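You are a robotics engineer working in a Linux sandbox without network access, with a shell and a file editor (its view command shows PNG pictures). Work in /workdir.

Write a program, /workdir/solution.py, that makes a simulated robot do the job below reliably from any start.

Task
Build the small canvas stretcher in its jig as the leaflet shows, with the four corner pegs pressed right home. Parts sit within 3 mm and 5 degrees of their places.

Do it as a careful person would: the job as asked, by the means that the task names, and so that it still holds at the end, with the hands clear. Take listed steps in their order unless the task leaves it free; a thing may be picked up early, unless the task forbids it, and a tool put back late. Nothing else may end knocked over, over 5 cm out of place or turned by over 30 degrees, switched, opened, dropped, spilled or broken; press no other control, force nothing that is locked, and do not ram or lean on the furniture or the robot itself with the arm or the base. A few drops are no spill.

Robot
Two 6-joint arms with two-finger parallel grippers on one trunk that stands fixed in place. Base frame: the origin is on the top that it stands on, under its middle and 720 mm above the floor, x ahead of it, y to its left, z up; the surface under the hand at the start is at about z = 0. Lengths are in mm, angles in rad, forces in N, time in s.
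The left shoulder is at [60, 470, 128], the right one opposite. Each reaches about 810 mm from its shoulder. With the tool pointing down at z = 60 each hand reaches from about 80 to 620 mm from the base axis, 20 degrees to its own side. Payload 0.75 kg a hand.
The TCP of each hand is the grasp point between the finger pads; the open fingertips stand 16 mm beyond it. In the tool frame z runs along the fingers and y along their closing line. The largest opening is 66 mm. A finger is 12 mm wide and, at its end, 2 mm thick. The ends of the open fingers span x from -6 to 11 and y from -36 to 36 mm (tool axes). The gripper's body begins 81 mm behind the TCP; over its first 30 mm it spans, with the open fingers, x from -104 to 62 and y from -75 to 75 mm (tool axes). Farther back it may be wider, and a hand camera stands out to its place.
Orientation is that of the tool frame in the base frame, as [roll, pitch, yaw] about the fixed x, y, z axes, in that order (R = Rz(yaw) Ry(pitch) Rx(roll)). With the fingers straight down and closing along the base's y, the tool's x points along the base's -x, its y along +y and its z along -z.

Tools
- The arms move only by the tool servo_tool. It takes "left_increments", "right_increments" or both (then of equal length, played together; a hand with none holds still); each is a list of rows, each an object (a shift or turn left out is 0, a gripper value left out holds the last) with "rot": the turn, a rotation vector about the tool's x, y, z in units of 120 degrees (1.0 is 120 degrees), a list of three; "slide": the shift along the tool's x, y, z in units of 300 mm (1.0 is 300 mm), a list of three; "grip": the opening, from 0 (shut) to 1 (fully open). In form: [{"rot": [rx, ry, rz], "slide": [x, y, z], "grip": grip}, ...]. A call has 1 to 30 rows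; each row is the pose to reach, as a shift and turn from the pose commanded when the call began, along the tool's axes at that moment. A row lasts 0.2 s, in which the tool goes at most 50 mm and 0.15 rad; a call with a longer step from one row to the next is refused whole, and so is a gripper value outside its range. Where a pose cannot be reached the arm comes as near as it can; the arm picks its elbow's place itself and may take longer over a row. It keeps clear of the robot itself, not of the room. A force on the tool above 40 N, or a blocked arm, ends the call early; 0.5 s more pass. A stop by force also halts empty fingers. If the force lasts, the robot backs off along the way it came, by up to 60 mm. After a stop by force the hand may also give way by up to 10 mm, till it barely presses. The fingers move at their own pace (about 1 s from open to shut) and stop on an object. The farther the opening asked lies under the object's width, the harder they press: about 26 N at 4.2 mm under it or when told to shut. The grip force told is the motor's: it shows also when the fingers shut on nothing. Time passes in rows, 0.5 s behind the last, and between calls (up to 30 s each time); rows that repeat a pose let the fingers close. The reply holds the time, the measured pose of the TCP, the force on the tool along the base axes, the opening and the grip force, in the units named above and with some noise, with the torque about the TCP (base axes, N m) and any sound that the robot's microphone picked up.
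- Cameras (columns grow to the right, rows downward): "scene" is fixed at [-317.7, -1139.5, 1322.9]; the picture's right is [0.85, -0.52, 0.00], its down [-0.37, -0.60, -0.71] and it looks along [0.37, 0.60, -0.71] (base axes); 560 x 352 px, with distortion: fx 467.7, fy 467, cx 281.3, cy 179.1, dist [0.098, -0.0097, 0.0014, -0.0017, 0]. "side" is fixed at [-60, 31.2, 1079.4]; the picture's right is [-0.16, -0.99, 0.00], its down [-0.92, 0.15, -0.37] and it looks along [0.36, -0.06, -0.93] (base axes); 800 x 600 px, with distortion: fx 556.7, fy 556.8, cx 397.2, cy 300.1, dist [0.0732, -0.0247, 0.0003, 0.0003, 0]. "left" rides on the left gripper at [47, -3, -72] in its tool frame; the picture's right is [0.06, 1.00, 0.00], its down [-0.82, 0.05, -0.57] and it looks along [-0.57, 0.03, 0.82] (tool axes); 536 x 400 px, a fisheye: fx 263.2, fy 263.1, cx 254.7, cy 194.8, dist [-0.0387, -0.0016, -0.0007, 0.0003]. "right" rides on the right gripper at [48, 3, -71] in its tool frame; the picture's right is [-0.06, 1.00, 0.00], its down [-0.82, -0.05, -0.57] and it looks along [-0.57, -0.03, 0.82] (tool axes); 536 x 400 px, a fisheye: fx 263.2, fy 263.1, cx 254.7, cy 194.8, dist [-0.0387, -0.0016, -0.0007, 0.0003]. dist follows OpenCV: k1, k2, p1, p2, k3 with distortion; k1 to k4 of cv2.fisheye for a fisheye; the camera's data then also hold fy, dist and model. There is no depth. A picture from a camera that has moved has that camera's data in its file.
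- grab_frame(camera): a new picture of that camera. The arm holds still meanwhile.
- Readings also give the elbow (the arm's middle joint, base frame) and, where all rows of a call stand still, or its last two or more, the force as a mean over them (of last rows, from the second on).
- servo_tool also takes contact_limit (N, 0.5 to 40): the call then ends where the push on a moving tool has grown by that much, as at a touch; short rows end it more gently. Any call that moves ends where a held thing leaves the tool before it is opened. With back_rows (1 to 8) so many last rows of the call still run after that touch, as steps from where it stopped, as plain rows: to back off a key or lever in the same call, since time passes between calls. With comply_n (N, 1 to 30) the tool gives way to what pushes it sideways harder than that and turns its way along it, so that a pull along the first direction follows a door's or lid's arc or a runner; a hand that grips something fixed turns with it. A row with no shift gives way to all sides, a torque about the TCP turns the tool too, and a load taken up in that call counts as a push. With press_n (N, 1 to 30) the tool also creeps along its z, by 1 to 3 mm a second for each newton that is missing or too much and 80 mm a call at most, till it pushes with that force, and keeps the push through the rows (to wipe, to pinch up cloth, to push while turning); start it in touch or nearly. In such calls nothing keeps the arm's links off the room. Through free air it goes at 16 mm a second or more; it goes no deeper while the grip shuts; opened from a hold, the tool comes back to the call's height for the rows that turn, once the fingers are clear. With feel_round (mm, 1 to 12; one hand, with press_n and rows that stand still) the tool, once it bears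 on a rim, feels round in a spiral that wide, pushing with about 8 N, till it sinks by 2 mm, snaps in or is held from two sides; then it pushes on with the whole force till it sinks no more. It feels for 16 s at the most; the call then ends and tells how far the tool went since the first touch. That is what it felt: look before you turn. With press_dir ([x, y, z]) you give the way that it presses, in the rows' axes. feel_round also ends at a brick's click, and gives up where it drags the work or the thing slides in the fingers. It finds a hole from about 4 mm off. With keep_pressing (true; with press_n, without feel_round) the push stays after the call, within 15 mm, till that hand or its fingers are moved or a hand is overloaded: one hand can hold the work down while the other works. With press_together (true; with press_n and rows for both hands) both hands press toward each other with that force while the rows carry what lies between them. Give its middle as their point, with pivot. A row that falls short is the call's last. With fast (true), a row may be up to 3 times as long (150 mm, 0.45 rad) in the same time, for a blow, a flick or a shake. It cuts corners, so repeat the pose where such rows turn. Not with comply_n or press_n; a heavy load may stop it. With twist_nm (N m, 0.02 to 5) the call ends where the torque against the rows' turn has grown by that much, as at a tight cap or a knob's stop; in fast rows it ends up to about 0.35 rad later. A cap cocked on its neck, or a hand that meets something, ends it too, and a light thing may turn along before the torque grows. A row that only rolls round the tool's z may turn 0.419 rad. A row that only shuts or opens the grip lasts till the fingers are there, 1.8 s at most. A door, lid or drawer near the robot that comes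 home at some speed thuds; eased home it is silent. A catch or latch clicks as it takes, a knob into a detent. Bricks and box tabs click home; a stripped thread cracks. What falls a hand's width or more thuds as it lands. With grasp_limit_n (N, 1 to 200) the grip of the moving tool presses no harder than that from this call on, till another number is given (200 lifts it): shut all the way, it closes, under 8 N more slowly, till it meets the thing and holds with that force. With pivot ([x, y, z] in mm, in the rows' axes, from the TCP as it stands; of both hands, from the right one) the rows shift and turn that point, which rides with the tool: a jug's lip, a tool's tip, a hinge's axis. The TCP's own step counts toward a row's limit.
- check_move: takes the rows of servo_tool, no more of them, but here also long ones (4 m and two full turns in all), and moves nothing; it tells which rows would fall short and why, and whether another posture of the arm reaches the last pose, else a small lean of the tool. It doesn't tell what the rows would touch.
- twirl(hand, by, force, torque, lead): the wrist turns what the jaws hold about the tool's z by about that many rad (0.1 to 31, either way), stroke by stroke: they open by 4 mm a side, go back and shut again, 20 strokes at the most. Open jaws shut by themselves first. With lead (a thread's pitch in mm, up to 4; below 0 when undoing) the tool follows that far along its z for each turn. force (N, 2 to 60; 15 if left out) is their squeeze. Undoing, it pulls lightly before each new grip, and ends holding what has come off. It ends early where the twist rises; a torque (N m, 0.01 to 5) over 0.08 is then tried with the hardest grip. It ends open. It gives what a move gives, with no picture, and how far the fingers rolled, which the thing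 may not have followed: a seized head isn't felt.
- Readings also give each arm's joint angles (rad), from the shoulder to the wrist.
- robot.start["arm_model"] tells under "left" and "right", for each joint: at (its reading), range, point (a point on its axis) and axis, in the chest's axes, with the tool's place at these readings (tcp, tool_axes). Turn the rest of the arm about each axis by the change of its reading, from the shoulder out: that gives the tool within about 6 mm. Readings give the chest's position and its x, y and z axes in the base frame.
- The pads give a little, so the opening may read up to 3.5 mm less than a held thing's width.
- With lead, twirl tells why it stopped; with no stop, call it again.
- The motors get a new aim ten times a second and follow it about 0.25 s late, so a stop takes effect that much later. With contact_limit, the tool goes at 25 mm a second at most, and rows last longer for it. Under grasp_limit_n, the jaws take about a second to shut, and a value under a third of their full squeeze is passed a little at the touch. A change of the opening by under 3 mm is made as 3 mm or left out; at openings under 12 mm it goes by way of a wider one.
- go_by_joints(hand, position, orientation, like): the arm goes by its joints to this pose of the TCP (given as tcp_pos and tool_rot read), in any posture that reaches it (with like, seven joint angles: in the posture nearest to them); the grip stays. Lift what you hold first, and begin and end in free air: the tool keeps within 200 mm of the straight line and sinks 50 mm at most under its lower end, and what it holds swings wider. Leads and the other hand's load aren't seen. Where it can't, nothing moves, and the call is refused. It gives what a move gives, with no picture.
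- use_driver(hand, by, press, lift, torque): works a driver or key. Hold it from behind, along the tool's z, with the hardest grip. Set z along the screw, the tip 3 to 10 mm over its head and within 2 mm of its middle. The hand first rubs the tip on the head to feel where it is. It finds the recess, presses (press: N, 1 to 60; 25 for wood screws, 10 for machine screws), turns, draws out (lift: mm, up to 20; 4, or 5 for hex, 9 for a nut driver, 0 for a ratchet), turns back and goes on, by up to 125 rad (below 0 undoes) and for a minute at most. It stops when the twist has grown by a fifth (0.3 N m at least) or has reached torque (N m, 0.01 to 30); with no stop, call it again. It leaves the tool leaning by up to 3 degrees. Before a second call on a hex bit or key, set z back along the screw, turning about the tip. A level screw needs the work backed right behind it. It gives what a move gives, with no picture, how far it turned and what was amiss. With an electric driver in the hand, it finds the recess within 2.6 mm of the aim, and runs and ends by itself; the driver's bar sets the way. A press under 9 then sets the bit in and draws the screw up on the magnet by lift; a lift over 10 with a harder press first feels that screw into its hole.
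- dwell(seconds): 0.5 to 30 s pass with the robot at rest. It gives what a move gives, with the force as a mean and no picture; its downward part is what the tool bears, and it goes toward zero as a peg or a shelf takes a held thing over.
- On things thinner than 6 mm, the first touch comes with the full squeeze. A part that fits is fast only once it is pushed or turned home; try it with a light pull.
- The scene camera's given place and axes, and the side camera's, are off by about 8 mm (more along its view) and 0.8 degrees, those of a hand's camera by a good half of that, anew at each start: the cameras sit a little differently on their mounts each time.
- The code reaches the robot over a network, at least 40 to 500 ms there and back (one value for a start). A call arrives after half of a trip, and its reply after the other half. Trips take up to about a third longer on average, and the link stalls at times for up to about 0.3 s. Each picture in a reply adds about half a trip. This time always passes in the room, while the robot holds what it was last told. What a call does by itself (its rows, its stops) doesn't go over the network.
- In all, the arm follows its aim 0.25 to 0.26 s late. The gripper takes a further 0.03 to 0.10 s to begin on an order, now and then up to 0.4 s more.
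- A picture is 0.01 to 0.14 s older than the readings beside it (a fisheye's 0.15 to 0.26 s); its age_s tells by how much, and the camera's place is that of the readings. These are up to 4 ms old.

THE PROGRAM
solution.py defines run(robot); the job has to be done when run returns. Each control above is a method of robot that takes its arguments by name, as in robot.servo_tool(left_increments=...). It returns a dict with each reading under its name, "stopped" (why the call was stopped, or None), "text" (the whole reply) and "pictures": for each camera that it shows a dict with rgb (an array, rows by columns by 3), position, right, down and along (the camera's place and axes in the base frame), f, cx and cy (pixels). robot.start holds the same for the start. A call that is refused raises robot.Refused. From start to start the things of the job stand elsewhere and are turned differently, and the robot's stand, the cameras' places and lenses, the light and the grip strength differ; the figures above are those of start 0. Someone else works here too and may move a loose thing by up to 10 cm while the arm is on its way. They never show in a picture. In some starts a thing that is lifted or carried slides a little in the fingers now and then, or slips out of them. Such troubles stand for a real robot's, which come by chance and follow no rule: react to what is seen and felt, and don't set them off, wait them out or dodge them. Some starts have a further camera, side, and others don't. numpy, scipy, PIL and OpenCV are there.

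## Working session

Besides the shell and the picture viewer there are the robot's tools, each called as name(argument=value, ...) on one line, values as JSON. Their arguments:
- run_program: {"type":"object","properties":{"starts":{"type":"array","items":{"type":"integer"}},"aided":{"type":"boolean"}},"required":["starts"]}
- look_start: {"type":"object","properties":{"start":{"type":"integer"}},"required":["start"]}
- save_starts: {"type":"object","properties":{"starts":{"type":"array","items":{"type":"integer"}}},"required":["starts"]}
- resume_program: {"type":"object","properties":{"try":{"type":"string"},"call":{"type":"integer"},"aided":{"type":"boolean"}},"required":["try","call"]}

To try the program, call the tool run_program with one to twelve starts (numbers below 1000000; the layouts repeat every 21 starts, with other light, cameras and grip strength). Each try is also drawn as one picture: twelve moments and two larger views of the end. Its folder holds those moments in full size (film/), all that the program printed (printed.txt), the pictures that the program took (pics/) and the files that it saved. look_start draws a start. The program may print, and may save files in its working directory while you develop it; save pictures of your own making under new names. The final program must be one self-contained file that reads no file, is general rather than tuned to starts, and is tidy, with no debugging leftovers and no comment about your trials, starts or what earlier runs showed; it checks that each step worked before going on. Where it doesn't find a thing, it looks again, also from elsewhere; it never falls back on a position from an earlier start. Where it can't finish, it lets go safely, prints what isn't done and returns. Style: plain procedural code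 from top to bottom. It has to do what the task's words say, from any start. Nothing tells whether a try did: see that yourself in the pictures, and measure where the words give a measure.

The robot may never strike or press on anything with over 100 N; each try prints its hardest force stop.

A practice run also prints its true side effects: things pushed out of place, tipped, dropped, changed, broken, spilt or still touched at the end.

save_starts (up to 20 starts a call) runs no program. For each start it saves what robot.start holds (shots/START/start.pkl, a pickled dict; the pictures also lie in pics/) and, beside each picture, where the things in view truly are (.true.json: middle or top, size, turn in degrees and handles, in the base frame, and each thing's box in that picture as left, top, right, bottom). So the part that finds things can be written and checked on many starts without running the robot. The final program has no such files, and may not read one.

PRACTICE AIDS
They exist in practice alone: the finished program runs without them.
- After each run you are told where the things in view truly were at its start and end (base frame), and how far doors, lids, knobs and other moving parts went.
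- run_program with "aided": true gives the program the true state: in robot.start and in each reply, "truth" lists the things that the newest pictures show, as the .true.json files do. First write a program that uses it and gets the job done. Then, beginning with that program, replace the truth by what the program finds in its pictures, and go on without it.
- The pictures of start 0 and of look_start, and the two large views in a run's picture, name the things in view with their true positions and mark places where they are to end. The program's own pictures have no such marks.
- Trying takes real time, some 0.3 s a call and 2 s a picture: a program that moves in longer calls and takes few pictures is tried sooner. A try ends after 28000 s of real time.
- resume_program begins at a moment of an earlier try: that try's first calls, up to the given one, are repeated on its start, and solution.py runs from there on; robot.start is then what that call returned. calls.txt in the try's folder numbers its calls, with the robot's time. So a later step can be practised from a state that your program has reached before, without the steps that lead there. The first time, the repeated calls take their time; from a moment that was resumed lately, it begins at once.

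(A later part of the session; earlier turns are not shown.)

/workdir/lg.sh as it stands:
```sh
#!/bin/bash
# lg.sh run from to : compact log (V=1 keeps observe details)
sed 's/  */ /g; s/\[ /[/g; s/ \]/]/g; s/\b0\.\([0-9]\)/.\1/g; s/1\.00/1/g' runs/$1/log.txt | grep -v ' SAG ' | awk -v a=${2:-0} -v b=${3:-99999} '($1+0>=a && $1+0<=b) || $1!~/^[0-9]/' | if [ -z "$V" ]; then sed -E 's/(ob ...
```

run_program(starts=[67,68,69,70,71,72,73,74,75,76,77,79])

```text
start 67: the program ran to its end; ended at 1396 s after 685 calls; force stops 0; side effects: none; picture: runs/038_start67/film.png
truly, at the start (base frame, mm): long stretcher bar middle [371.0, 215.0, 17.0], turned 1.0 degrees; short stretcher bar middle [383.0, 348.0, 17.0], turned 5.0 degrees; long stretcher bar middle [352.0, 281.0, 17.0], turned -2.0 degrees; short stretcher bar middle [328.0, -212.0, 17.0], turned 0.0 degrees; cross bar middle [367.0, 443.0, 9.0], turned 169.0 degrees; small mitred brace middle [123.0, -247.0, 6.0], turned -132.0 degrees; small mitred brace middle [211.0, -351.0, 6.0], turned 91.0 degrees; small mitred brace middle [287.0, -337.0, 6.0], turned -68.0 degrees; small mitred brace middle [368.0, -334.0, 6.0], turned 90.0 degrees; corner peg middle [397.0, -180.0, 5.0], turned -116.0 degrees; corner peg middle [427.0, -314.0, 24.0], turned -6.0 degrees; corner peg middle [423.0, -354.0, 24.0], turned -6.0 degrees; corner peg middle [354.0, -456.0, 5.0], turned -139.0 degrees; peg block middle [425.0, -334.0, 9.0], turned -96.0 degrees; leaflet middle [600.0, -32.0, 133.0], turned -90.0 degrees
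truly, at the end (base frame, mm): long stretcher bar middle [433.0, 0.0, 29.0], turned -90.0 degrees; short stretcher bar middle [328.0, 135.0, 29.0], turned 180.0 degrees; long stretcher bar middle [223.0, 0.0, 29.0], turned -90.0 degrees; short stretcher bar middle [328.0, -135.0, 29.0], turned 180.0 degrees; cross bar middle [328.0, 0.0, 21.0], turned 0.0 degrees; small mitred brace middle [403.0, -105.0, 36.0], turned -135.0 degrees; small mitred brace middle [404.0, 104.0, 36.0], turned -45.0 degrees; small mitred brace middle [253.0, 106.0, 36.0], turned 45.0 degrees; small mitred brace middle [254.0, -104.0, 36.0], turned 135.0 degrees; corner peg middle [223.0, 135.0, 30.0], turned -97.0 degrees; corner peg middle [223.0, -135.0, 30.0], turned 26.0 degrees; corner peg middle [433.0, -135.0, 30.0], turned 5.0 degrees; corner peg middle [433.0, 135.0, 30.0], turned -110.0 degrees; green paint pot middle [323.0, 541.0, 28.0], turned -90.0 degrees; orange paint pot middle [243.0, 541.0, 28.0], turned -90.0 degrees; red paint pot middle [323.0, 613.0, 28.0], turned -90.0 degrees
Setback: the cross bar is not seen in the fingers
The stretcher is built.

start 68: the program ran to its end; ended at 1318 s after 720 calls; force stops 0; side effects: none; picture: runs/038_start68/film.png
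truly, at the start (base frame, mm): long stretcher bar middle [312.0, 212.0, 17.0], turned 0.0 degrees; short stretcher bar middle [363.0, 333.0, 17.0], turned -6.0 degrees; long stretcher bar middle [288.0, 271.0, 17.0], turned 1.0 degrees; short stretcher bar middle [327.0, -222.0, 17.0], turned 0.0 degrees; cross bar middle [248.0, 404.0, 9.0], turned -177.0 degrees; small mitred brace middle [120.0, -336.0, 6.0], turned -177.0 degrees; small mitred brace middle [236.0, -431.0, 6.0], turned -97.0 degrees; small mitred brace middle [339.0, -337.0, 6.0], turned -102.0 degrees; small mitred brace middle [90.0, -230.0, 6.0], turned -110.0 degrees; corner peg middle [502.0, -307.0, 5.0], turned 127.0 degrees; corner peg middle [559.0, -267.0, 5.0], turned -164.0 degrees; corner peg middle [410.0, -397.0, 24.0], turned 4.0 degrees; corner peg middle [506.0, -473.0, 5.0], turned 66.0 degrees; green paint pot middle [323.0, 541.0, 28.0], turned -90.0 degrees; peg block middle [409.0, -377.0, 9.0], turned -86.0 degrees; oil bottle middle [403.0, 613.0, 37.0], turned -90.0 degrees
truly, at the end (base frame, mm): long stretcher bar middle [433.0, 0.0, 29.0], turned 90.0 degrees; short stretcher bar middle [328.0, 135.0, 29.0], turned 180.0 degrees; long stretcher bar middle [223.0, 0.0, 29.0], turned -90.0 degrees; short stretcher bar middle [328.0, -135.0, 29.0], turned 180.0 degrees; cross bar middle [328.0, 0.0, 21.0], turned 0.0 degrees; small mitred brace middle [404.0, 105.0, 36.0], turned -45.0 degrees; small mitred brace middle [253.0, 105.0, 36.0], turned 44.0 degrees; small mitred brace middle [253.0, -104.0, 36.0], turned 135.0 degrees; small mitred brace middle [403.0, -105.0, 36.0], turned -135.0 degrees; corner peg middle [223.0, 135.0, 30.0], turned -30.0 degrees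; corner peg middle [223.0, -135.0, 30.0], turned 90.0 degrees; corner peg middle [433.0, -135.0, 30.0], turned 31.0 degrees; corner peg middle [433.0, 135.0, 30.0], turned -29.0 degrees; green paint pot middle [323.0, 541.0, 28.0], turned -90.0 degrees; orange paint pot middle [243.0, 541.0, 28.0], turned -90.0 degrees; red paint pot middle [323.0, 613.0, 28.0], turned -90.0 degrees
The stretcher is built.

start 69: the program ran to its end; ended at 1672 s after 806 calls; force stops 0; side effects: none; picture: runs/038_start69/film.png
truly, at the start (base frame, mm): long stretcher bar middle [334.0, 209.0, 17.0], turned -1.0 degrees; short stretcher bar middle [390.0, 347.0, 17.0], turned -1.0 degrees; long stretcher bar middle [242.0, 261.0, 17.0], turned 2.0 degrees; short stretcher bar middle [330.0, -223.0, 17.0], turned 0.0 degrees; cross bar middle [412.0, 434.0, 9.0], turned -161.0 degrees; small mitred brace middle [103.0, -266.0, 6.0], turned -29.0 degrees; small mitred brace middle [284.0, -339.0, 6.0], turned 113.0 degrees; small mitred brace middle [503.0, -465.0, 6.0], turned 162.0 degrees; small mitred brace middle [371.0, -349.0, 6.0], turned 88.0 degrees; corner peg middle [520.0, -309.0, 5.0], turned -167.0 degrees; corner peg middle [425.0, -314.0, 24.0], turned 5.0 degrees; corner peg middle [429.0, -354.0, 24.0], turned 5.0 degrees; corner peg middle [583.0, -271.0, 5.0], turned -157.0 degrees; green paint pot middle [323.0, 541.0, 28.0], turned -90.0 degrees; peg block middle [427.0, -334.0, 9.0], turned -85.0 degrees; oil bottle middle [403.0, 613.0, 37.0], turned -90.0 degrees
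truly, at the end (base frame, mm): long stretcher bar middle [223.0, 0.0, 29.0], turned -90.0 degrees; short stretcher bar middle [328.0, 135.0, 29.0], turned 180.0 degrees; long stretcher bar middle [433.0, 0.0, 29.0], turned 90.0 degrees; short stretcher bar middle [328.0, -135.0, 29.0], turned -180.0 degrees; cross bar middle [328.0, -1.0, 21.0], turned 0.0 degrees; small mitred brace middle [253.0, 104.0, 36.0], turned 45.0 degrees; small mitred brace middle [404.0, 104.0, 36.0], turned -45.0 degrees; small mitred brace middle [403.0, -105.0, 36.0], turned -135.0 degrees; small mitred brace middle [253.0, -105.0, 36.0], turned 135.0 degrees; corner peg middle [433.0, 135.0, 30.0], turned 55.0 degrees; corner peg middle [433.0, -135.0, 30.0], turned 31.0 degrees; corner peg middle [223.0, -135.0, 30.0], turned 51.0 degrees; corner peg middle [223.0, 135.0, 30.0], turned 150.0 degrees; green paint pot middle [323.0, 541.0, 28.0], turned -90.0 degrees; orange paint pot middle [243.0, 541.0, 28.0], turned -90.0 degrees; red paint pot middle [323.0, 613.0, 28.0], turned -90.0 degrees
Setback: a corner peg is not where it was
The stretcher is built.

start 70: the program ran to its end; ended at 1691 s after 826 calls; force stops 0; side effects: none; picture: runs/038_start70/film.png
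truly, at the start (base frame, mm): long stretcher bar middle [285.0, 218.0, 17.0], turned 1.0 degrees; short stretcher bar middle [303.0, 473.0, 17.0], turned 3.0 degrees; long stretcher bar middle [305.0, 278.0, 17.0], turned 2.0 degrees; short stretcher bar middle [348.0, -208.0, 17.0], turned 4.0 degrees; cross bar middle [432.0, 357.0, 9.0], turned -168.0 degrees; small mitred brace middle [66.0, -160.0, 6.0], turned -115.0 degrees; small mitred brace middle [253.0, -376.0, 6.0], turned 97.0 degrees; small mitred brace middle [315.0, -363.0, 6.0], turned -90.0 degrees; small mitred brace middle [364.0, -334.0, 6.0], turned 94.0 degrees; corner peg middle [471.0, -280.0, 5.0], turned -11.0 degrees; corner peg middle [587.0, -271.0, 5.0], turned 86.0 degrees; corner peg middle [404.0, -342.0, 5.0], turned 170.0 degrees; corner peg middle [531.0, -420.0, 5.0], turned 141.0 degrees; green paint pot middle [323.0, 541.0, 28.0], turned -90.0 degrees; oil bottle middle [403.0, 613.0, 37.0], turned -90.0 degrees; peg block middle [433.0, -335.0, 9.0], turned -90.0 degrees
truly, at the end (base frame, mm): long stretcher bar middle [433.0, 0.0, 29.0], turned -90.0 degrees; short stretcher bar middle [328.0, 135.0, 29.0], turned 180.0 degrees; long stretcher bar middle [223.0, 0.0, 29.0], turned -90.0 degrees; short stretcher bar middle [328.0, -135.0, 29.0], turned 180.0 degrees; cross bar middle [328.0, 0.0, 21.0], turned 0.0 degrees; small mitred brace middle [403.0, -105.0, 36.0], turned -135.0 degrees; small mitred brace middle [403.0, 104.0, 36.0], turned -45.0 degrees; small mitred brace middle [253.0, 106.0, 36.0], turned 45.0 degrees; small mitred brace middle [253.0, -104.0, 36.0], turned 135.0 degrees; corner peg middle [433.0, -135.0, 30.0], turned 2.0 degrees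; corner peg middle [223.0, 135.0, 30.0], turned -104.0 degrees; corner peg middle [223.0, -135.0, 30.0], turned -26.0 degrees; corner peg middle [433.0, 135.0, 30.0], turned -54.0 degrees; green paint pot middle [323.0, 541.0, 28.0], turned -90.0 degrees; orange paint pot middle [243.0, 541.0, 28.0], turned -90.0 degrees; red paint pot middle [323.0, 613.0, 28.0], turned -90.0 degrees
Setback: a long bar is not where it was
The stretcher is built.

start 71: the program ran to its end; ended at 1686 s after 881 calls; force stops 0; side effects: none; picture: runs/038_start71/film.png
truly, at the start (base frame, mm): long stretcher bar middle [114.0, -59.0, 17.0], turned 105.0 degrees; short stretcher bar middle [497.0, 353.0, 17.0], turned -175.0 degrees; long stretcher bar middle [315.0, 264.0, 17.0], turned -4.0 degrees; short stretcher bar middle [350.0, -215.0, 17.0], turned 0.0 degrees; cross bar middle [262.0, 440.0, 9.0], turned 2.0 degrees; small mitred brace middle [449.0, -482.0, 6.0], turned -30.0 degrees; small mitred brace middle [248.0, -330.0, 6.0], turned 82.0 degrees; small mitred brace middle [331.0, -377.0, 6.0], turned -81.0 degrees; small mitred brace middle [57.0, -304.0, 6.0], turned 59.0 degrees; corner peg middle [446.0, -179.0, 5.0], turned -90.0 degrees; corner peg middle [480.0, -282.0, 5.0], turned 3.0 degrees; corner peg middle [573.0, -309.0, 5.0], turned -54.0 degrees; corner peg middle [606.0, -360.0, 5.0], turned -115.0 degrees; peg block middle [433.0, -335.0, 9.0], turned -90.0 degrees; leaflet middle [598.0, 53.0, 133.0], turned -92.0 degrees
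truly, at the end (base frame, mm): long stretcher bar middle [433.0, 0.0, 29.0], turned 90.0 degrees; short stretcher bar middle [328.0, 135.0, 29.0], turned 0.0 degrees; long stretcher bar middle [223.0, 0.0, 29.0], turned -90.0 degrees; short stretcher bar middle [328.0, -135.0, 29.0], turned 180.0 degrees; cross bar middle [328.0, 0.0, 21.0], turned 180.0 degrees; small mitred brace middle [253.0, -105.0, 36.0], turned 135.0 degrees; small mitred brace middle [253.0, 104.0, 36.0], turned 45.0 degrees; small mitred brace middle [403.0, -105.0, 36.0], turned -135.0 degrees; small mitred brace middle [404.0, 104.0, 36.0], turned -45.0 degrees; corner peg middle [223.0, 135.0, 30.0], turned -112.0 degrees; corner peg middle [433.0, 135.0, 30.0], turned -48.0 degrees; corner peg middle [223.0, -135.0, 30.0], turned -176.0 degrees; corner peg middle [433.0, -135.0, 30.0], turned -178.0 degrees; green paint pot middle [323.0, 541.0, 28.0], turned -90.0 degrees; orange paint pot middle [243.0, 541.0, 28.0], turned -90.0 degrees; red paint pot middle [323.0, 613.0, 28.0], turned -90.0 degrees
Setback: a short bar is not where it was
The stretcher is built.

start 72: the program ran to its end; ended at 1735 s after 782 calls; force stops 0; side effects: none; picture: runs/038_start72/film.png
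truly, at the start (base frame, mm): long stretcher bar middle [270.0, 222.0, 17.0], turned -1.0 degrees; short stretcher bar middle [278.0, 334.0, 17.0], turned 0.0 degrees; long stretcher bar middle [268.0, 280.0, 17.0], turned -3.0 degrees; short stretcher bar middle [310.0, -200.0, 17.0], turned -180.0 degrees; cross bar middle [250.0, 394.0, 9.0], turned 179.0 degrees; small mitred brace middle [45.0, -168.0, 6.0], turned -71.0 degrees; small mitred brace middle [195.0, -343.0, 6.0], turned 80.0 degrees; small mitred brace middle [13.0, -312.0, 6.0], turned -34.0 degrees; small mitred brace middle [467.0, -466.0, 6.0], turned 7.0 degrees; corner peg middle [531.0, -287.0, 5.0], turned -126.0 degrees; corner peg middle [351.0, -251.0, 5.0], turned -100.0 degrees; corner peg middle [296.0, -333.0, 24.0], turned 16.0 degrees; corner peg middle [401.0, -377.0, 5.0], turned -51.0 degrees; peg block middle [290.0, -313.0, 9.0], turned -74.0 degrees; green paint pot middle [273.0, 541.0, 28.0], turned -90.0 degrees; oil bottle middle [353.0, 613.0, 37.0], turned -90.0 degrees
truly, at the end (base frame, mm): long stretcher bar middle [383.0, 0.0, 29.0], turned -90.0 degrees; short stretcher bar middle [278.0, 135.0, 29.0], turned 180.0 degrees; long stretcher bar middle [173.0, 0.0, 29.0], turned -90.0 degrees; short stretcher bar middle [278.0, -135.0, 29.0], turned 0.0 degrees; cross bar middle [278.0, 0.0, 21.0], turned 0.0 degrees; small mitred brace middle [353.0, -105.0, 36.0], turned -135.0 degrees; small mitred brace middle [353.0, 104.0, 36.0], turned -45.0 degrees; small mitred brace middle [203.0, 106.0, 36.0], turned 45.0 degrees; small mitred brace middle [203.0, -104.0, 36.0], turned 135.0 degrees; corner peg middle [383.0, 135.0, 30.0], turned -74.0 degrees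; corner peg middle [173.0, 135.0, 30.0], turned -26.0 degrees; corner peg middle [173.0, -135.0, 30.0], turned 67.0 degrees; corner peg middle [383.0, -135.0, 30.0], turned -35.0 degrees; green paint pot middle [273.0, 541.0, 28.0], turned -90.0 degrees; oil bottle middle [353.0, 613.0, 37.0], turned -90.0 degrees; red paint pot middle [273.0, 613.0, 28.0], turned -90.0 degrees
Setback: stopped in row 5 (left hand): the held thing left the tool; the commanded pose is now the measured one
The stretcher is built.

start 73: the program ran to its end; ended at 1364 s after 755 calls; force stops 0; side effects: none; picture: runs/038_start73/film.png
truly, at the start (base frame, mm): long stretcher bar middle [337.0, 214.0, 17.0], turned 3.0 degrees; short stretcher bar middle [253.0, 367.0, 17.0], turned 12.0 degrees; long stretcher bar middle [236.0, 269.0, 17.0], turned -1.0 degrees; short stretcher bar middle [337.0, -210.0, 17.0], turned 2.0 degrees; cross bar middle [448.0, 462.0, 9.0], turned -175.0 degrees; small mitred brace middle [33.0, -252.0, 6.0], turned -147.0 degrees; small mitred brace middle [188.0, -340.0, 6.0], turned 97.0 degrees; small mitred brace middle [301.0, -344.0, 6.0], turned -86.0 degrees; small mitred brace middle [359.0, -332.0, 6.0], turned 88.0 degrees; corner peg middle [441.0, -283.0, 24.0], turned -2.0 degrees; corner peg middle [504.0, -330.0, 5.0], turned -20.0 degrees; corner peg middle [304.0, -489.0, 5.0], turned -20.0 degrees; corner peg middle [496.0, -419.0, 5.0], turned 131.0 degrees; peg block middle [440.0, -343.0, 9.0], turned -92.0 degrees; leaflet middle [600.0, 10.0, 133.0], turned -90.0 degrees
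truly, at the end (base frame, mm): long stretcher bar middle [433.0, 0.0, 29.0], turned -90.0 degrees; short stretcher bar middle [328.0, 135.0, 29.0], turned 180.0 degrees; long stretcher bar middle [223.0, 0.0, 29.0], turned -90.0 degrees; short stretcher bar middle [328.0, -135.0, 29.0], turned 180.0 degrees; cross bar middle [328.0, 0.0, 21.0], turned 0.0 degrees; small mitred brace middle [253.0, 106.0, 36.0], turned 45.0 degrees; small mitred brace middle [403.0, 105.0, 36.0], turned -45.0 degrees; small mitred brace middle [403.0, -105.0, 36.0], turned -135.0 degrees; small mitred brace middle [254.0, -104.0, 36.0], turned 135.0 degrees; corner peg middle [223.0, -134.0, 30.0], turned 51.0 degrees; corner peg middle [433.0, 135.0, 30.0], turned -29.0 degrees; corner peg middle [223.0, 135.0, 30.0], turned -146.0 degrees; corner peg middle [433.0, -135.0, 30.0], turned -61.0 degrees; green paint pot middle [323.0, 541.0, 28.0], turned -90.0 degrees; orange paint pot middle [243.0, 541.0, 28.0], turned -90.0 degrees; red paint pot middle [323.0, 613.0, 28.0], turned -90.0 degrees
Setback: a short bar is not where it was
The stretcher is built.

start 74: the program ran to its end; ended at 1381 s after 724 calls; force stops 0; side effects: none; picture: runs/038_start74/film.png
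truly, at the start (base frame, mm): long stretcher bar middle [320.0, 216.0, 17.0], turned -5.0 degrees; short stretcher bar middle [328.0, 334.0, 17.0], turned 0.0 degrees; long stretcher bar middle [316.0, 284.0, 17.0], turned 2.0 degrees; short stretcher bar middle [323.0, -213.0, 17.0], turned 2.0 degrees; cross bar middle [408.0, 412.0, 9.0], turned -166.0 degrees; small mitred brace middle [62.0, -270.0, 6.0], turned 144.0 degrees; small mitred brace middle [231.0, -350.0, 6.0], turned 111.0 degrees; small mitred brace middle [510.0, -342.0, 6.0], turned -118.0 degrees; small mitred brace middle [321.0, -397.0, 6.0], turned 102.0 degrees; corner peg middle [324.0, -268.0, 5.0], turned -73.0 degrees; corner peg middle [403.0, -314.0, 24.0], turned 4.0 degrees; corner peg middle [381.0, -443.0, 5.0], turned -52.0 degrees; corner peg middle [453.0, -453.0, 5.0], turned 73.0 degrees; green paint pot middle [323.0, 541.0, 28.0], turned -90.0 degrees; oil bottle middle [403.0, 613.0, 37.0], turned -90.0 degrees; peg block middle [405.0, -333.0, 9.0], turned -86.0 degrees
truly, at the end (base frame, mm): long stretcher bar middle [223.0, 0.0, 29.0], turned -90.0 degrees; short stretcher bar middle [328.0, 135.0, 29.0], turned 180.0 degrees; long stretcher bar middle [433.0, 0.0, 29.0], turned -90.0 degrees; short stretcher bar middle [328.0, -135.0, 29.0], turned 180.0 degrees; cross bar middle [329.0, 0.0, 21.0], turned 0.0 degrees; small mitred brace middle [404.0, 104.0, 36.0], turned -45.0 degrees; small mitred brace middle [253.0, 105.0, 36.0], turned 45.0 degrees; small mitred brace middle [403.0, -105.0, 36.0], turned -135.0 degrees; small mitred brace middle [254.0, -104.0, 36.0], turned 135.0 degrees; corner peg middle [433.0, 135.0, 30.0], turned -25.0 degrees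; corner peg middle [433.0, -135.0, 30.0], turned 30.0 degrees; corner peg middle [223.0, 135.0, 30.0], turned -76.0 degrees; corner peg middle [223.0, -135.0, 30.0], turned -53.0 degrees; green paint pot middle [323.0, 541.0, 28.0], turned -90.0 degrees; orange paint pot middle [243.0, 541.0, 28.0], turned -90.0 degrees; red paint pot middle [323.0, 613.0, 28.0], turned -90.0 degrees
The stretcher is built.

start 75: the program ran to its end; ended at 1536 s after 767 calls; force stops 0; side effects: none; picture: runs/038_start75/film.png
truly, at the start (base frame, mm): long stretcher bar middle [288.0, 173.0, 17.0], turned 0.0 degrees; short stretcher bar middle [322.0, 288.0, 17.0], turned 4.0 degrees; long stretcher bar middle [338.0, 226.0, 17.0], turned 0.0 degrees; short stretcher bar middle [310.0, -266.0, 17.0], turned 0.0 degrees; cross bar middle [232.0, 366.0, 9.0], turned 11.0 degrees; small mitred brace middle [12.0, -331.0, 6.0], turned -23.0 degrees; small mitred brace middle [291.0, -382.0, 6.0], turned 91.0 degrees; small mitred brace middle [305.0, -530.0, 6.0], turned -174.0 degrees; small mitred brace middle [356.0, -408.0, 6.0], turned 100.0 degrees; corner peg middle [483.0, -266.0, 5.0], turned 138.0 degrees; corner peg middle [546.0, -333.0, 5.0], turned -123.0 degrees; corner peg middle [596.0, -366.0, 5.0], turned -127.0 degrees; corner peg middle [534.0, -416.0, 5.0], turned 49.0 degrees; green paint pot middle [323.0, 491.0, 28.0], turned -90.0 degrees; oil bottle middle [403.0, 563.0, 37.0], turned -90.0 degrees; red paint pot middle [323.0, 563.0, 28.0], turned -90.0 degrees
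truly, at the end (base frame, mm): long stretcher bar middle [433.0, -50.0, 29.0], turned 90.0 degrees; short stretcher bar middle [328.0, 85.0, 29.0], turned 180.0 degrees; long stretcher bar middle [223.0, -50.0, 29.0], turned -90.0 degrees; short stretcher bar middle [328.0, -185.0, 29.0], turned 180.0 degrees; cross bar middle [329.0, -50.0, 21.0], turned 180.0 degrees; small mitred brace middle [404.0, 54.0, 36.0], turned -45.0 degrees; small mitred brace middle [254.0, -155.0, 36.0], turned 135.0 degrees; small mitred brace middle [253.0, 56.0, 36.0], turned 45.0 degrees; small mitred brace middle [404.0, -155.0, 36.0], turned -135.0 degrees; corner peg middle [433.0, 85.0, 30.0], turned -132.0 degrees; corner peg middle [223.0, 85.0, 30.0], turned -109.0 degrees; corner peg middle [223.0, -185.0, 30.0], turned -39.0 degrees; corner peg middle [433.0, -186.0, 30.0], turned -35.0 degrees; green paint pot middle [323.0, 491.0, 28.0], turned -90.0 degrees; orange paint pot middle [243.0, 491.0, 28.0], turned -90.0 degrees; red paint pot middle [323.0, 563.0, 28.0], turned -90.0 degrees
The stretcher is built.

start 76: the program ran to its end; ended at 1387 s after 735 calls; force stops 0; side effects: none; picture: runs/038_start76/film.png
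truly, at the start (base frame, mm): long stretcher bar middle [96.0, 2.0, 17.0], turned -83.0 degrees; short stretcher bar middle [189.0, 322.0, 17.0], turned 5.0 degrees; long stretcher bar middle [325.0, 218.0, 17.0], turned -1.0 degrees; short stretcher bar middle [333.0, -224.0, 17.0], turned 0.0 degrees; cross bar middle [352.0, 462.0, 9.0], turned 168.0 degrees; small mitred brace middle [119.0, -276.0, 6.0], turned 91.0 degrees; small mitred brace middle [349.0, -471.0, 6.0], turned -29.0 degrees; small mitred brace middle [284.0, -332.0, 6.0], turned -93.0 degrees; small mitred brace middle [373.0, -332.0, 6.0], turned 95.0 degrees; corner peg middle [490.0, -243.0, 5.0], turned -141.0 degrees; corner peg middle [558.0, -271.0, 5.0], turned -81.0 degrees; corner peg middle [530.0, -329.0, 5.0], turned 103.0 degrees; corner peg middle [514.0, -439.0, 5.0], turned 119.0 degrees; green paint pot middle [323.0, 541.0, 28.0], turned -90.0 degrees; oil bottle middle [403.0, 613.0, 37.0], turned -90.0 degrees; red paint pot middle [323.0, 613.0, 28.0], turned -90.0 degrees
truly, at the end (base frame, mm): long stretcher bar middle [433.0, 0.0, 29.0], turned -90.0 degrees; short stretcher bar middle [328.0, 135.0, 29.0], turned 180.0 degrees; long stretcher bar middle [223.0, 0.0, 29.0], turned -90.0 degrees; short stretcher bar middle [328.0, -135.0, 29.0], turned 180.0 degrees; cross bar middle [328.0, 0.0, 21.0], turned 0.0 degrees; small mitred brace middle [403.0, 105.0, 36.0], turned -45.0 degrees; small mitred brace middle [254.0, -104.0, 36.0], turned 135.0 degrees; small mitred brace middle [403.0, -105.0, 36.0], turned -135.0 degrees; small mitred brace middle [253.0, 106.0, 36.0], turned 45.0 degrees; corner peg middle [433.0, -135.0, 30.0], turned 144.0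 degrees; corner peg middle [433.0, 135.0, 30.0], turned 13.0 degrees; corner peg middle [223.0, -135.0, 30.0], turned 153.0 degrees; corner peg middle [223.0, 135.0, 30.0], turned -135.0 degrees; green paint pot middle [323.0, 541.0, 28.0], turned -90.0 degrees; orange paint pot middle [243.0, 541.0, 28.0], turned -90.0 degrees; red paint pot middle [323.0, 613.0, 28.0], turned -90.0 degrees
The stretcher is built.

start 77: the program ran to its end; ended at 1610 s after 858 calls; force stops 0; side effects: none; picture: runs/038_start77/film.png
truly, at the start (base frame, mm): long stretcher bar middle [148.0, 58.0, 17.0], turned 80.0 degrees; short stretcher bar middle [393.0, 324.0, 17.0], turned -4.0 degrees; long stretcher bar middle [310.0, 252.0, 17.0], turned 2.0 degrees; short stretcher bar middle [336.0, -215.0, 17.0], turned 4.0 degrees; cross bar middle [366.0, 470.0, 9.0], turned -171.0 degrees; small mitred brace middle [109.0, -212.0, 6.0], turned -27.0 degrees; small mitred brace middle [207.0, -379.0, 6.0], turned 158.0 degrees; small mitred brace middle [328.0, -356.0, 6.0], turned -89.0 degrees; small mitred brace middle [371.0, -346.0, 6.0], turned 90.0 degrees; corner peg middle [521.0, -334.0, 5.0], turned 97.0 degrees; corner peg middle [493.0, -388.0, 5.0], turned -87.0 degrees; corner peg middle [424.0, -426.0, 5.0], turned -153.0 degrees; corner peg middle [587.0, -397.0, 5.0], turned 27.0 degrees; leaflet middle [588.0, 3.0, 133.0], turned -90.0 degrees; peg block middle [429.0, -332.0, 9.0], turned -87.0 degrees
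truly, at the end (base frame, mm): long stretcher bar middle [433.0, 0.0, 29.0], turned 90.0 degrees; short stretcher bar middle [328.0, 135.0, 29.0], turned 180.0 degrees; long stretcher bar middle [223.0, 0.0, 29.0], turned -90.0 degrees; short stretcher bar middle [328.0, -135.0, 29.0], turned 180.0 degrees; cross bar middle [328.0, 0.0, 21.0], turned 0.0 degrees; small mitred brace middle [253.0, 106.0, 36.0], turned 45.0 degrees; small mitred brace middle [404.0, 104.0, 36.0], turned -45.0 degrees; small mitred brace middle [403.0, -105.0, 36.0], turned -135.0 degrees; small mitred brace middle [253.0, -104.0, 36.0], turned 135.0 degrees; corner peg middle [433.0, -135.0, 30.0], turned -60.0 degrees; corner peg middle [223.0, -135.0, 30.0], turned 151.0 degrees; corner peg middle [433.0, 135.0, 30.0], turned -70.0 degrees; corner peg middle [223.0, 135.0, 30.0], turned -33.0 degrees; green paint pot middle [323.0, 541.0, 28.0], turned -90.0 degrees; orange paint pot middle [243.0, 541.0, 28.0], turned -90.0 degrees; red paint pot middle [323.0, 613.0, 28.0], turned -90.0 degrees
Setback: a long bar is not where it was
Setback: a long bar is not where it was
Setback: the cross bar is not seen in the fingers
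The stretcher is built.

start 79: the program ran to its end; ended at 1529 s after 763 calls; force stops 0; side effects: none; picture: runs/038_start79/film.png
truly, at the start (base frame, mm): long stretcher bar middle [207.0, 208.0, 17.0], turned 3.0 degrees; short stretcher bar middle [354.0, 360.0, 17.0], turned -10.0 degrees; long stretcher bar middle [319.0, 274.0, 17.0], turned 3.0 degrees; short stretcher bar middle [294.0, -218.0, 17.0], turned -5.0 degrees; cross bar middle [337.0, 457.0, 9.0], turned 169.0 degrees; small mitred brace middle [201.0, -345.0, 6.0], turned -103.0 degrees; small mitred brace middle [287.0, -355.0, 6.0], turned 81.0 degrees; small mitred brace middle [75.0, -300.0, 6.0], turned 58.0 degrees; small mitred brace middle [449.0, -466.0, 6.0], turned -18.0 degrees; corner peg middle [459.0, -200.0, 5.0], turned -147.0 degrees; corner peg middle [531.0, -242.0, 5.0], turned -104.0 degrees; corner peg middle [343.0, -292.0, 5.0], turned -165.0 degrees; corner peg middle [393.0, -281.0, 5.0], turned -175.0 degrees; green paint pot middle [323.0, 541.0, 28.0], turned -90.0 degrees; peg block middle [433.0, -335.0, 9.0], turned -90.0 degrees; oil bottle middle [403.0, 613.0, 37.0], turned -90.0 degrees
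truly, at the end (base frame, mm): long stretcher bar middle [433.0, 0.0, 29.0], turned -90.0 degrees; short stretcher bar middle [328.0, 135.0, 29.0], turned 180.0 degrees; long stretcher bar middle [223.0, 0.0, 29.0], turned -90.0 degrees; short stretcher bar middle [328.0, -135.0, 29.0], turned -180.0 degrees; cross bar middle [328.0, -1.0, 21.0], turned 0.0 degrees; small mitred brace middle [253.0, 105.0, 36.0], turned 45.0 degrees; small mitred brace middle [404.0, -105.0, 36.0], turned -135.0 degrees; small mitred brace middle [403.0, 104.0, 36.0], turned -45.0 degrees; small mitred brace middle [253.0, -105.0, 36.0], turned 135.0 degrees; corner peg middle [223.0, 135.0, 30.0], turned -157.0 degrees; corner peg middle [433.0, -135.0, 30.0], turned 143.0 degrees; corner peg middle [433.0, 135.0, 30.0], turned -73.0 degrees; corner peg middle [223.0, -135.0, 30.0], turned 156.0 degrees; green paint pot middle [323.0, 541.0, 28.0], turned -90.0 degrees; orange paint pot middle [243.0, 541.0, 28.0], turned -90.0 degrees; red paint pot middle [323.0, 613.0, 28.0], turned -90.0 degrees
The stretcher is built.
```

```bash
cd /workdir; cp -r src w/src_038; for s in 67 77; do echo "== $s"; ./lg.sh 038_start$s | grep -v '^ \[' | grep -B6 -A2 'SETBACK' | grep -v 'STOPPED\|standing\|^--' | cut -c1-130; done; grep -l CRASH runs/03[5-8]*/log.txt; grep -c 'LOAD SEARCH' runs/038*/log.txt | tr '\n' ' '
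```

```text
== 67
223 436 at grasp [.69 -.57 .24] [2.6 -.4 -.8]
224 438 closed [.58 .01 .13] [.2 -.3 .1] 29.40
226 443 lifted [3.5 .3 -1.5] 29.40
227 443 observe cross cr:121/.68/.21 thing [.62 -.01 .37 -.02 .02 -.11] #41
227 443 LOAD SEARCH .39 .39 [.62 -.01 .37 -.02 .02 -.11]
227 443 observe cross cr:123/.70/.21 thing [.24 0. -0. -.01 .02 0.] #42
227 443 SETBACK the cross bar is not seen in the fingers
232 453 MOVE cross left [369.78 443.38 166.42] [335.11 1.42 12.] True 0 0 .51
236 462 observe cross cr:118/.97/1 thing [.13 .39 -.51 .2 -0. -.06] #43
== 77
101 176 observe long lo:171/.96/.92 thing [-.52 .46 -.7 .13 -.18 -.06] #13
101 176 in? [1.14 .53 -.79 -.03 -.2 0.]
107 184 observe long lo:199/.99/.97 thing [-.31 -.08 .22 .01 .14 -.06] #14
107 184 seated? [.83 .45 -.57 -.02 -.06 -.06]
109 184 MOVE long left [145.29 59.8 -.12] [431.61 3.72 12.] True 9 10 1.79
113 191 observe long lo:221/.01/.03 thing [-0. 2.58 -0. 0. 0. .74] #15
113 191 SETBACK a long bar is not where it was
156 243 long .85 [107. 110. 15.] .50
156 243 long .53 [472. 2. 15.] .85
156 243 stock [('long', ([145., 60., -0.]))] -> [('long', ([472., 2., 15.]))]
160 257 MOVE long left [472.38 1.99 15.02] [180. 237.39 9.64] False 10 50 7.44
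164 266 observe long lo:118/.22/.04 thing [.25 0. -4.1 -0. 1.21 0.] #16
164 266 SETBACK a long bar is not where it was
208 322 long .86 [126. 103. 15.] .34
208 322 long .75 [467. 5. 23.] .54
330 558 at grasp [-.29 -.2 .41] [-1. -.5 -.8]
331 560 closed [-.49 -.19 .52] [-1.5 -.3 -.5] 29.50
333 565 lifted [-1.7 -.1 -1.2] 29.50
334 565 observe cross cr:121/.71/.43 thing [-.26 .01 1.05 -.01 .13 -.15] #46
334 565 LOAD SEARCH .58 .58 [-.26 .01 1.05 -.01 .13 -.15]
334 565 observe cross cr:122/.70/.43 thing [-.13 -0. .03 0. 0. 0.] #47
334 565 SETBACK the cross bar is not seen in the fingers
339 574 MOVE cross left [363.68 474.09 165.92] [326.61 3.18 12.] True 0 0 .61
343 584 observe cross cr:120/.97/1 thing [-1.57 -.64 -.3 -.25 -.33 -.01] #48
runs/038_start67/log.txt:3 runs/038_start68/log.txt:0 runs/038_start69/log.txt:2 runs/038_start70/log.txt:2 runs/038_start71/log.txt:0 runs/038_start72/log.txt:0 runs/038_start73/log.txt:0 runs/038_start74/log.txt:0 runs/038_start75/log.txt:1 runs/038_start76/log.txt:4 runs/038_start77/log.txt:3 runs/038_start79/log.txt:0 
```

```bash
cd /workdir; ls; wc -l src/*; cat fin.sh mk.sh; cat r1.py
```

```text
an3.py
ba.py
ba2.py
cal.py
crop.py
dev.py
devhead.py
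e2.py
e3.py
e4.py
ed.py
embed.py
ev.sh
fin.sh
fing.py
fing2.py
k2.py
kfit.py
kin.py
lg.sh
mk.sh
mont.py
p1.py
p10.py
p2.py
p3.py
p4.py
p5.py
p6.py
p7.py
p8.py
p9.py
pics
q1.py
q2.py
q3.py
q4.py
q5.py
q6.py
r1.py
r2.py
rect.py
rs.sh
runs
shots
solution.py
src
st1.py
start0
t1.py
t2.py
t3.py
t4.py
t5.py
t6.py
t7.py
t8.py
t9.py
w
x1.py
x2.py
x3.py
x4.py
x5.py
x6.py
x7.py
x8.py
    64 src/a_geom.py
    80 src/b_shapes.py
   160 src/c_edges.py
   189 src/d_arm.py
   176 src/e_fit.py
   325 src/f_find.py
   408 src/g_plan.py
   269 src/h_look.py
   137 src/i_pick.py
   134 src/j_seat.py
   107 src/k_job.py
  2049 total
#!/bin/bash
# tidy build
cat src/*.py | grep -v -E '^\s*(LOG|SAVE)\(|# DEV$' > ${1:-solution.py}; python3 -m pyflakes ${1:-solution.py} 2>/dev/null; python3 -c "import ast;ast.parse(open('${1:-solution.py}').read())"; wc ${1:-solution.py}
#!/bin/bash
cat src/*.py devhead.py "$@" > solution.py; python3 -m pyflakes solution.py 2>/dev/null | grep -v "imported but"; python3 -c "import ast;ast.parse(open('solution.py').read())"
from q2 import *
import re
run='036_start60'
_,sc=pickle.load(open(f'runs/{run}/s277.pkl','rb'))
_,sc0=pickle.load(open(f'runs/{run}/s157.pkl','rb'))
st=[int(l.split()[0]) for l in open(f'runs/{run}/log.txt') if ' stock ' in l]
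st=[s for s in st if s>200]; print(st)
for b in st[:int(sys.argv[1])]:
    s=sc if b>277 else sc0
    known=[t for t in s['things'] if not (t['kind']=='short' and t['pose'][1,3]<-180)]
    V=load_views(run,s,b-44 if b!=242 else 203,b)
    for v in V: blank_leaflet(v,s['leaflet'])
    t=time.time(); F=find_toppled(V,known); print(b,len(V),[(f['pose'][:3,3].round(),f['toppled']) for f in F],round(time.time()-t,1))
```

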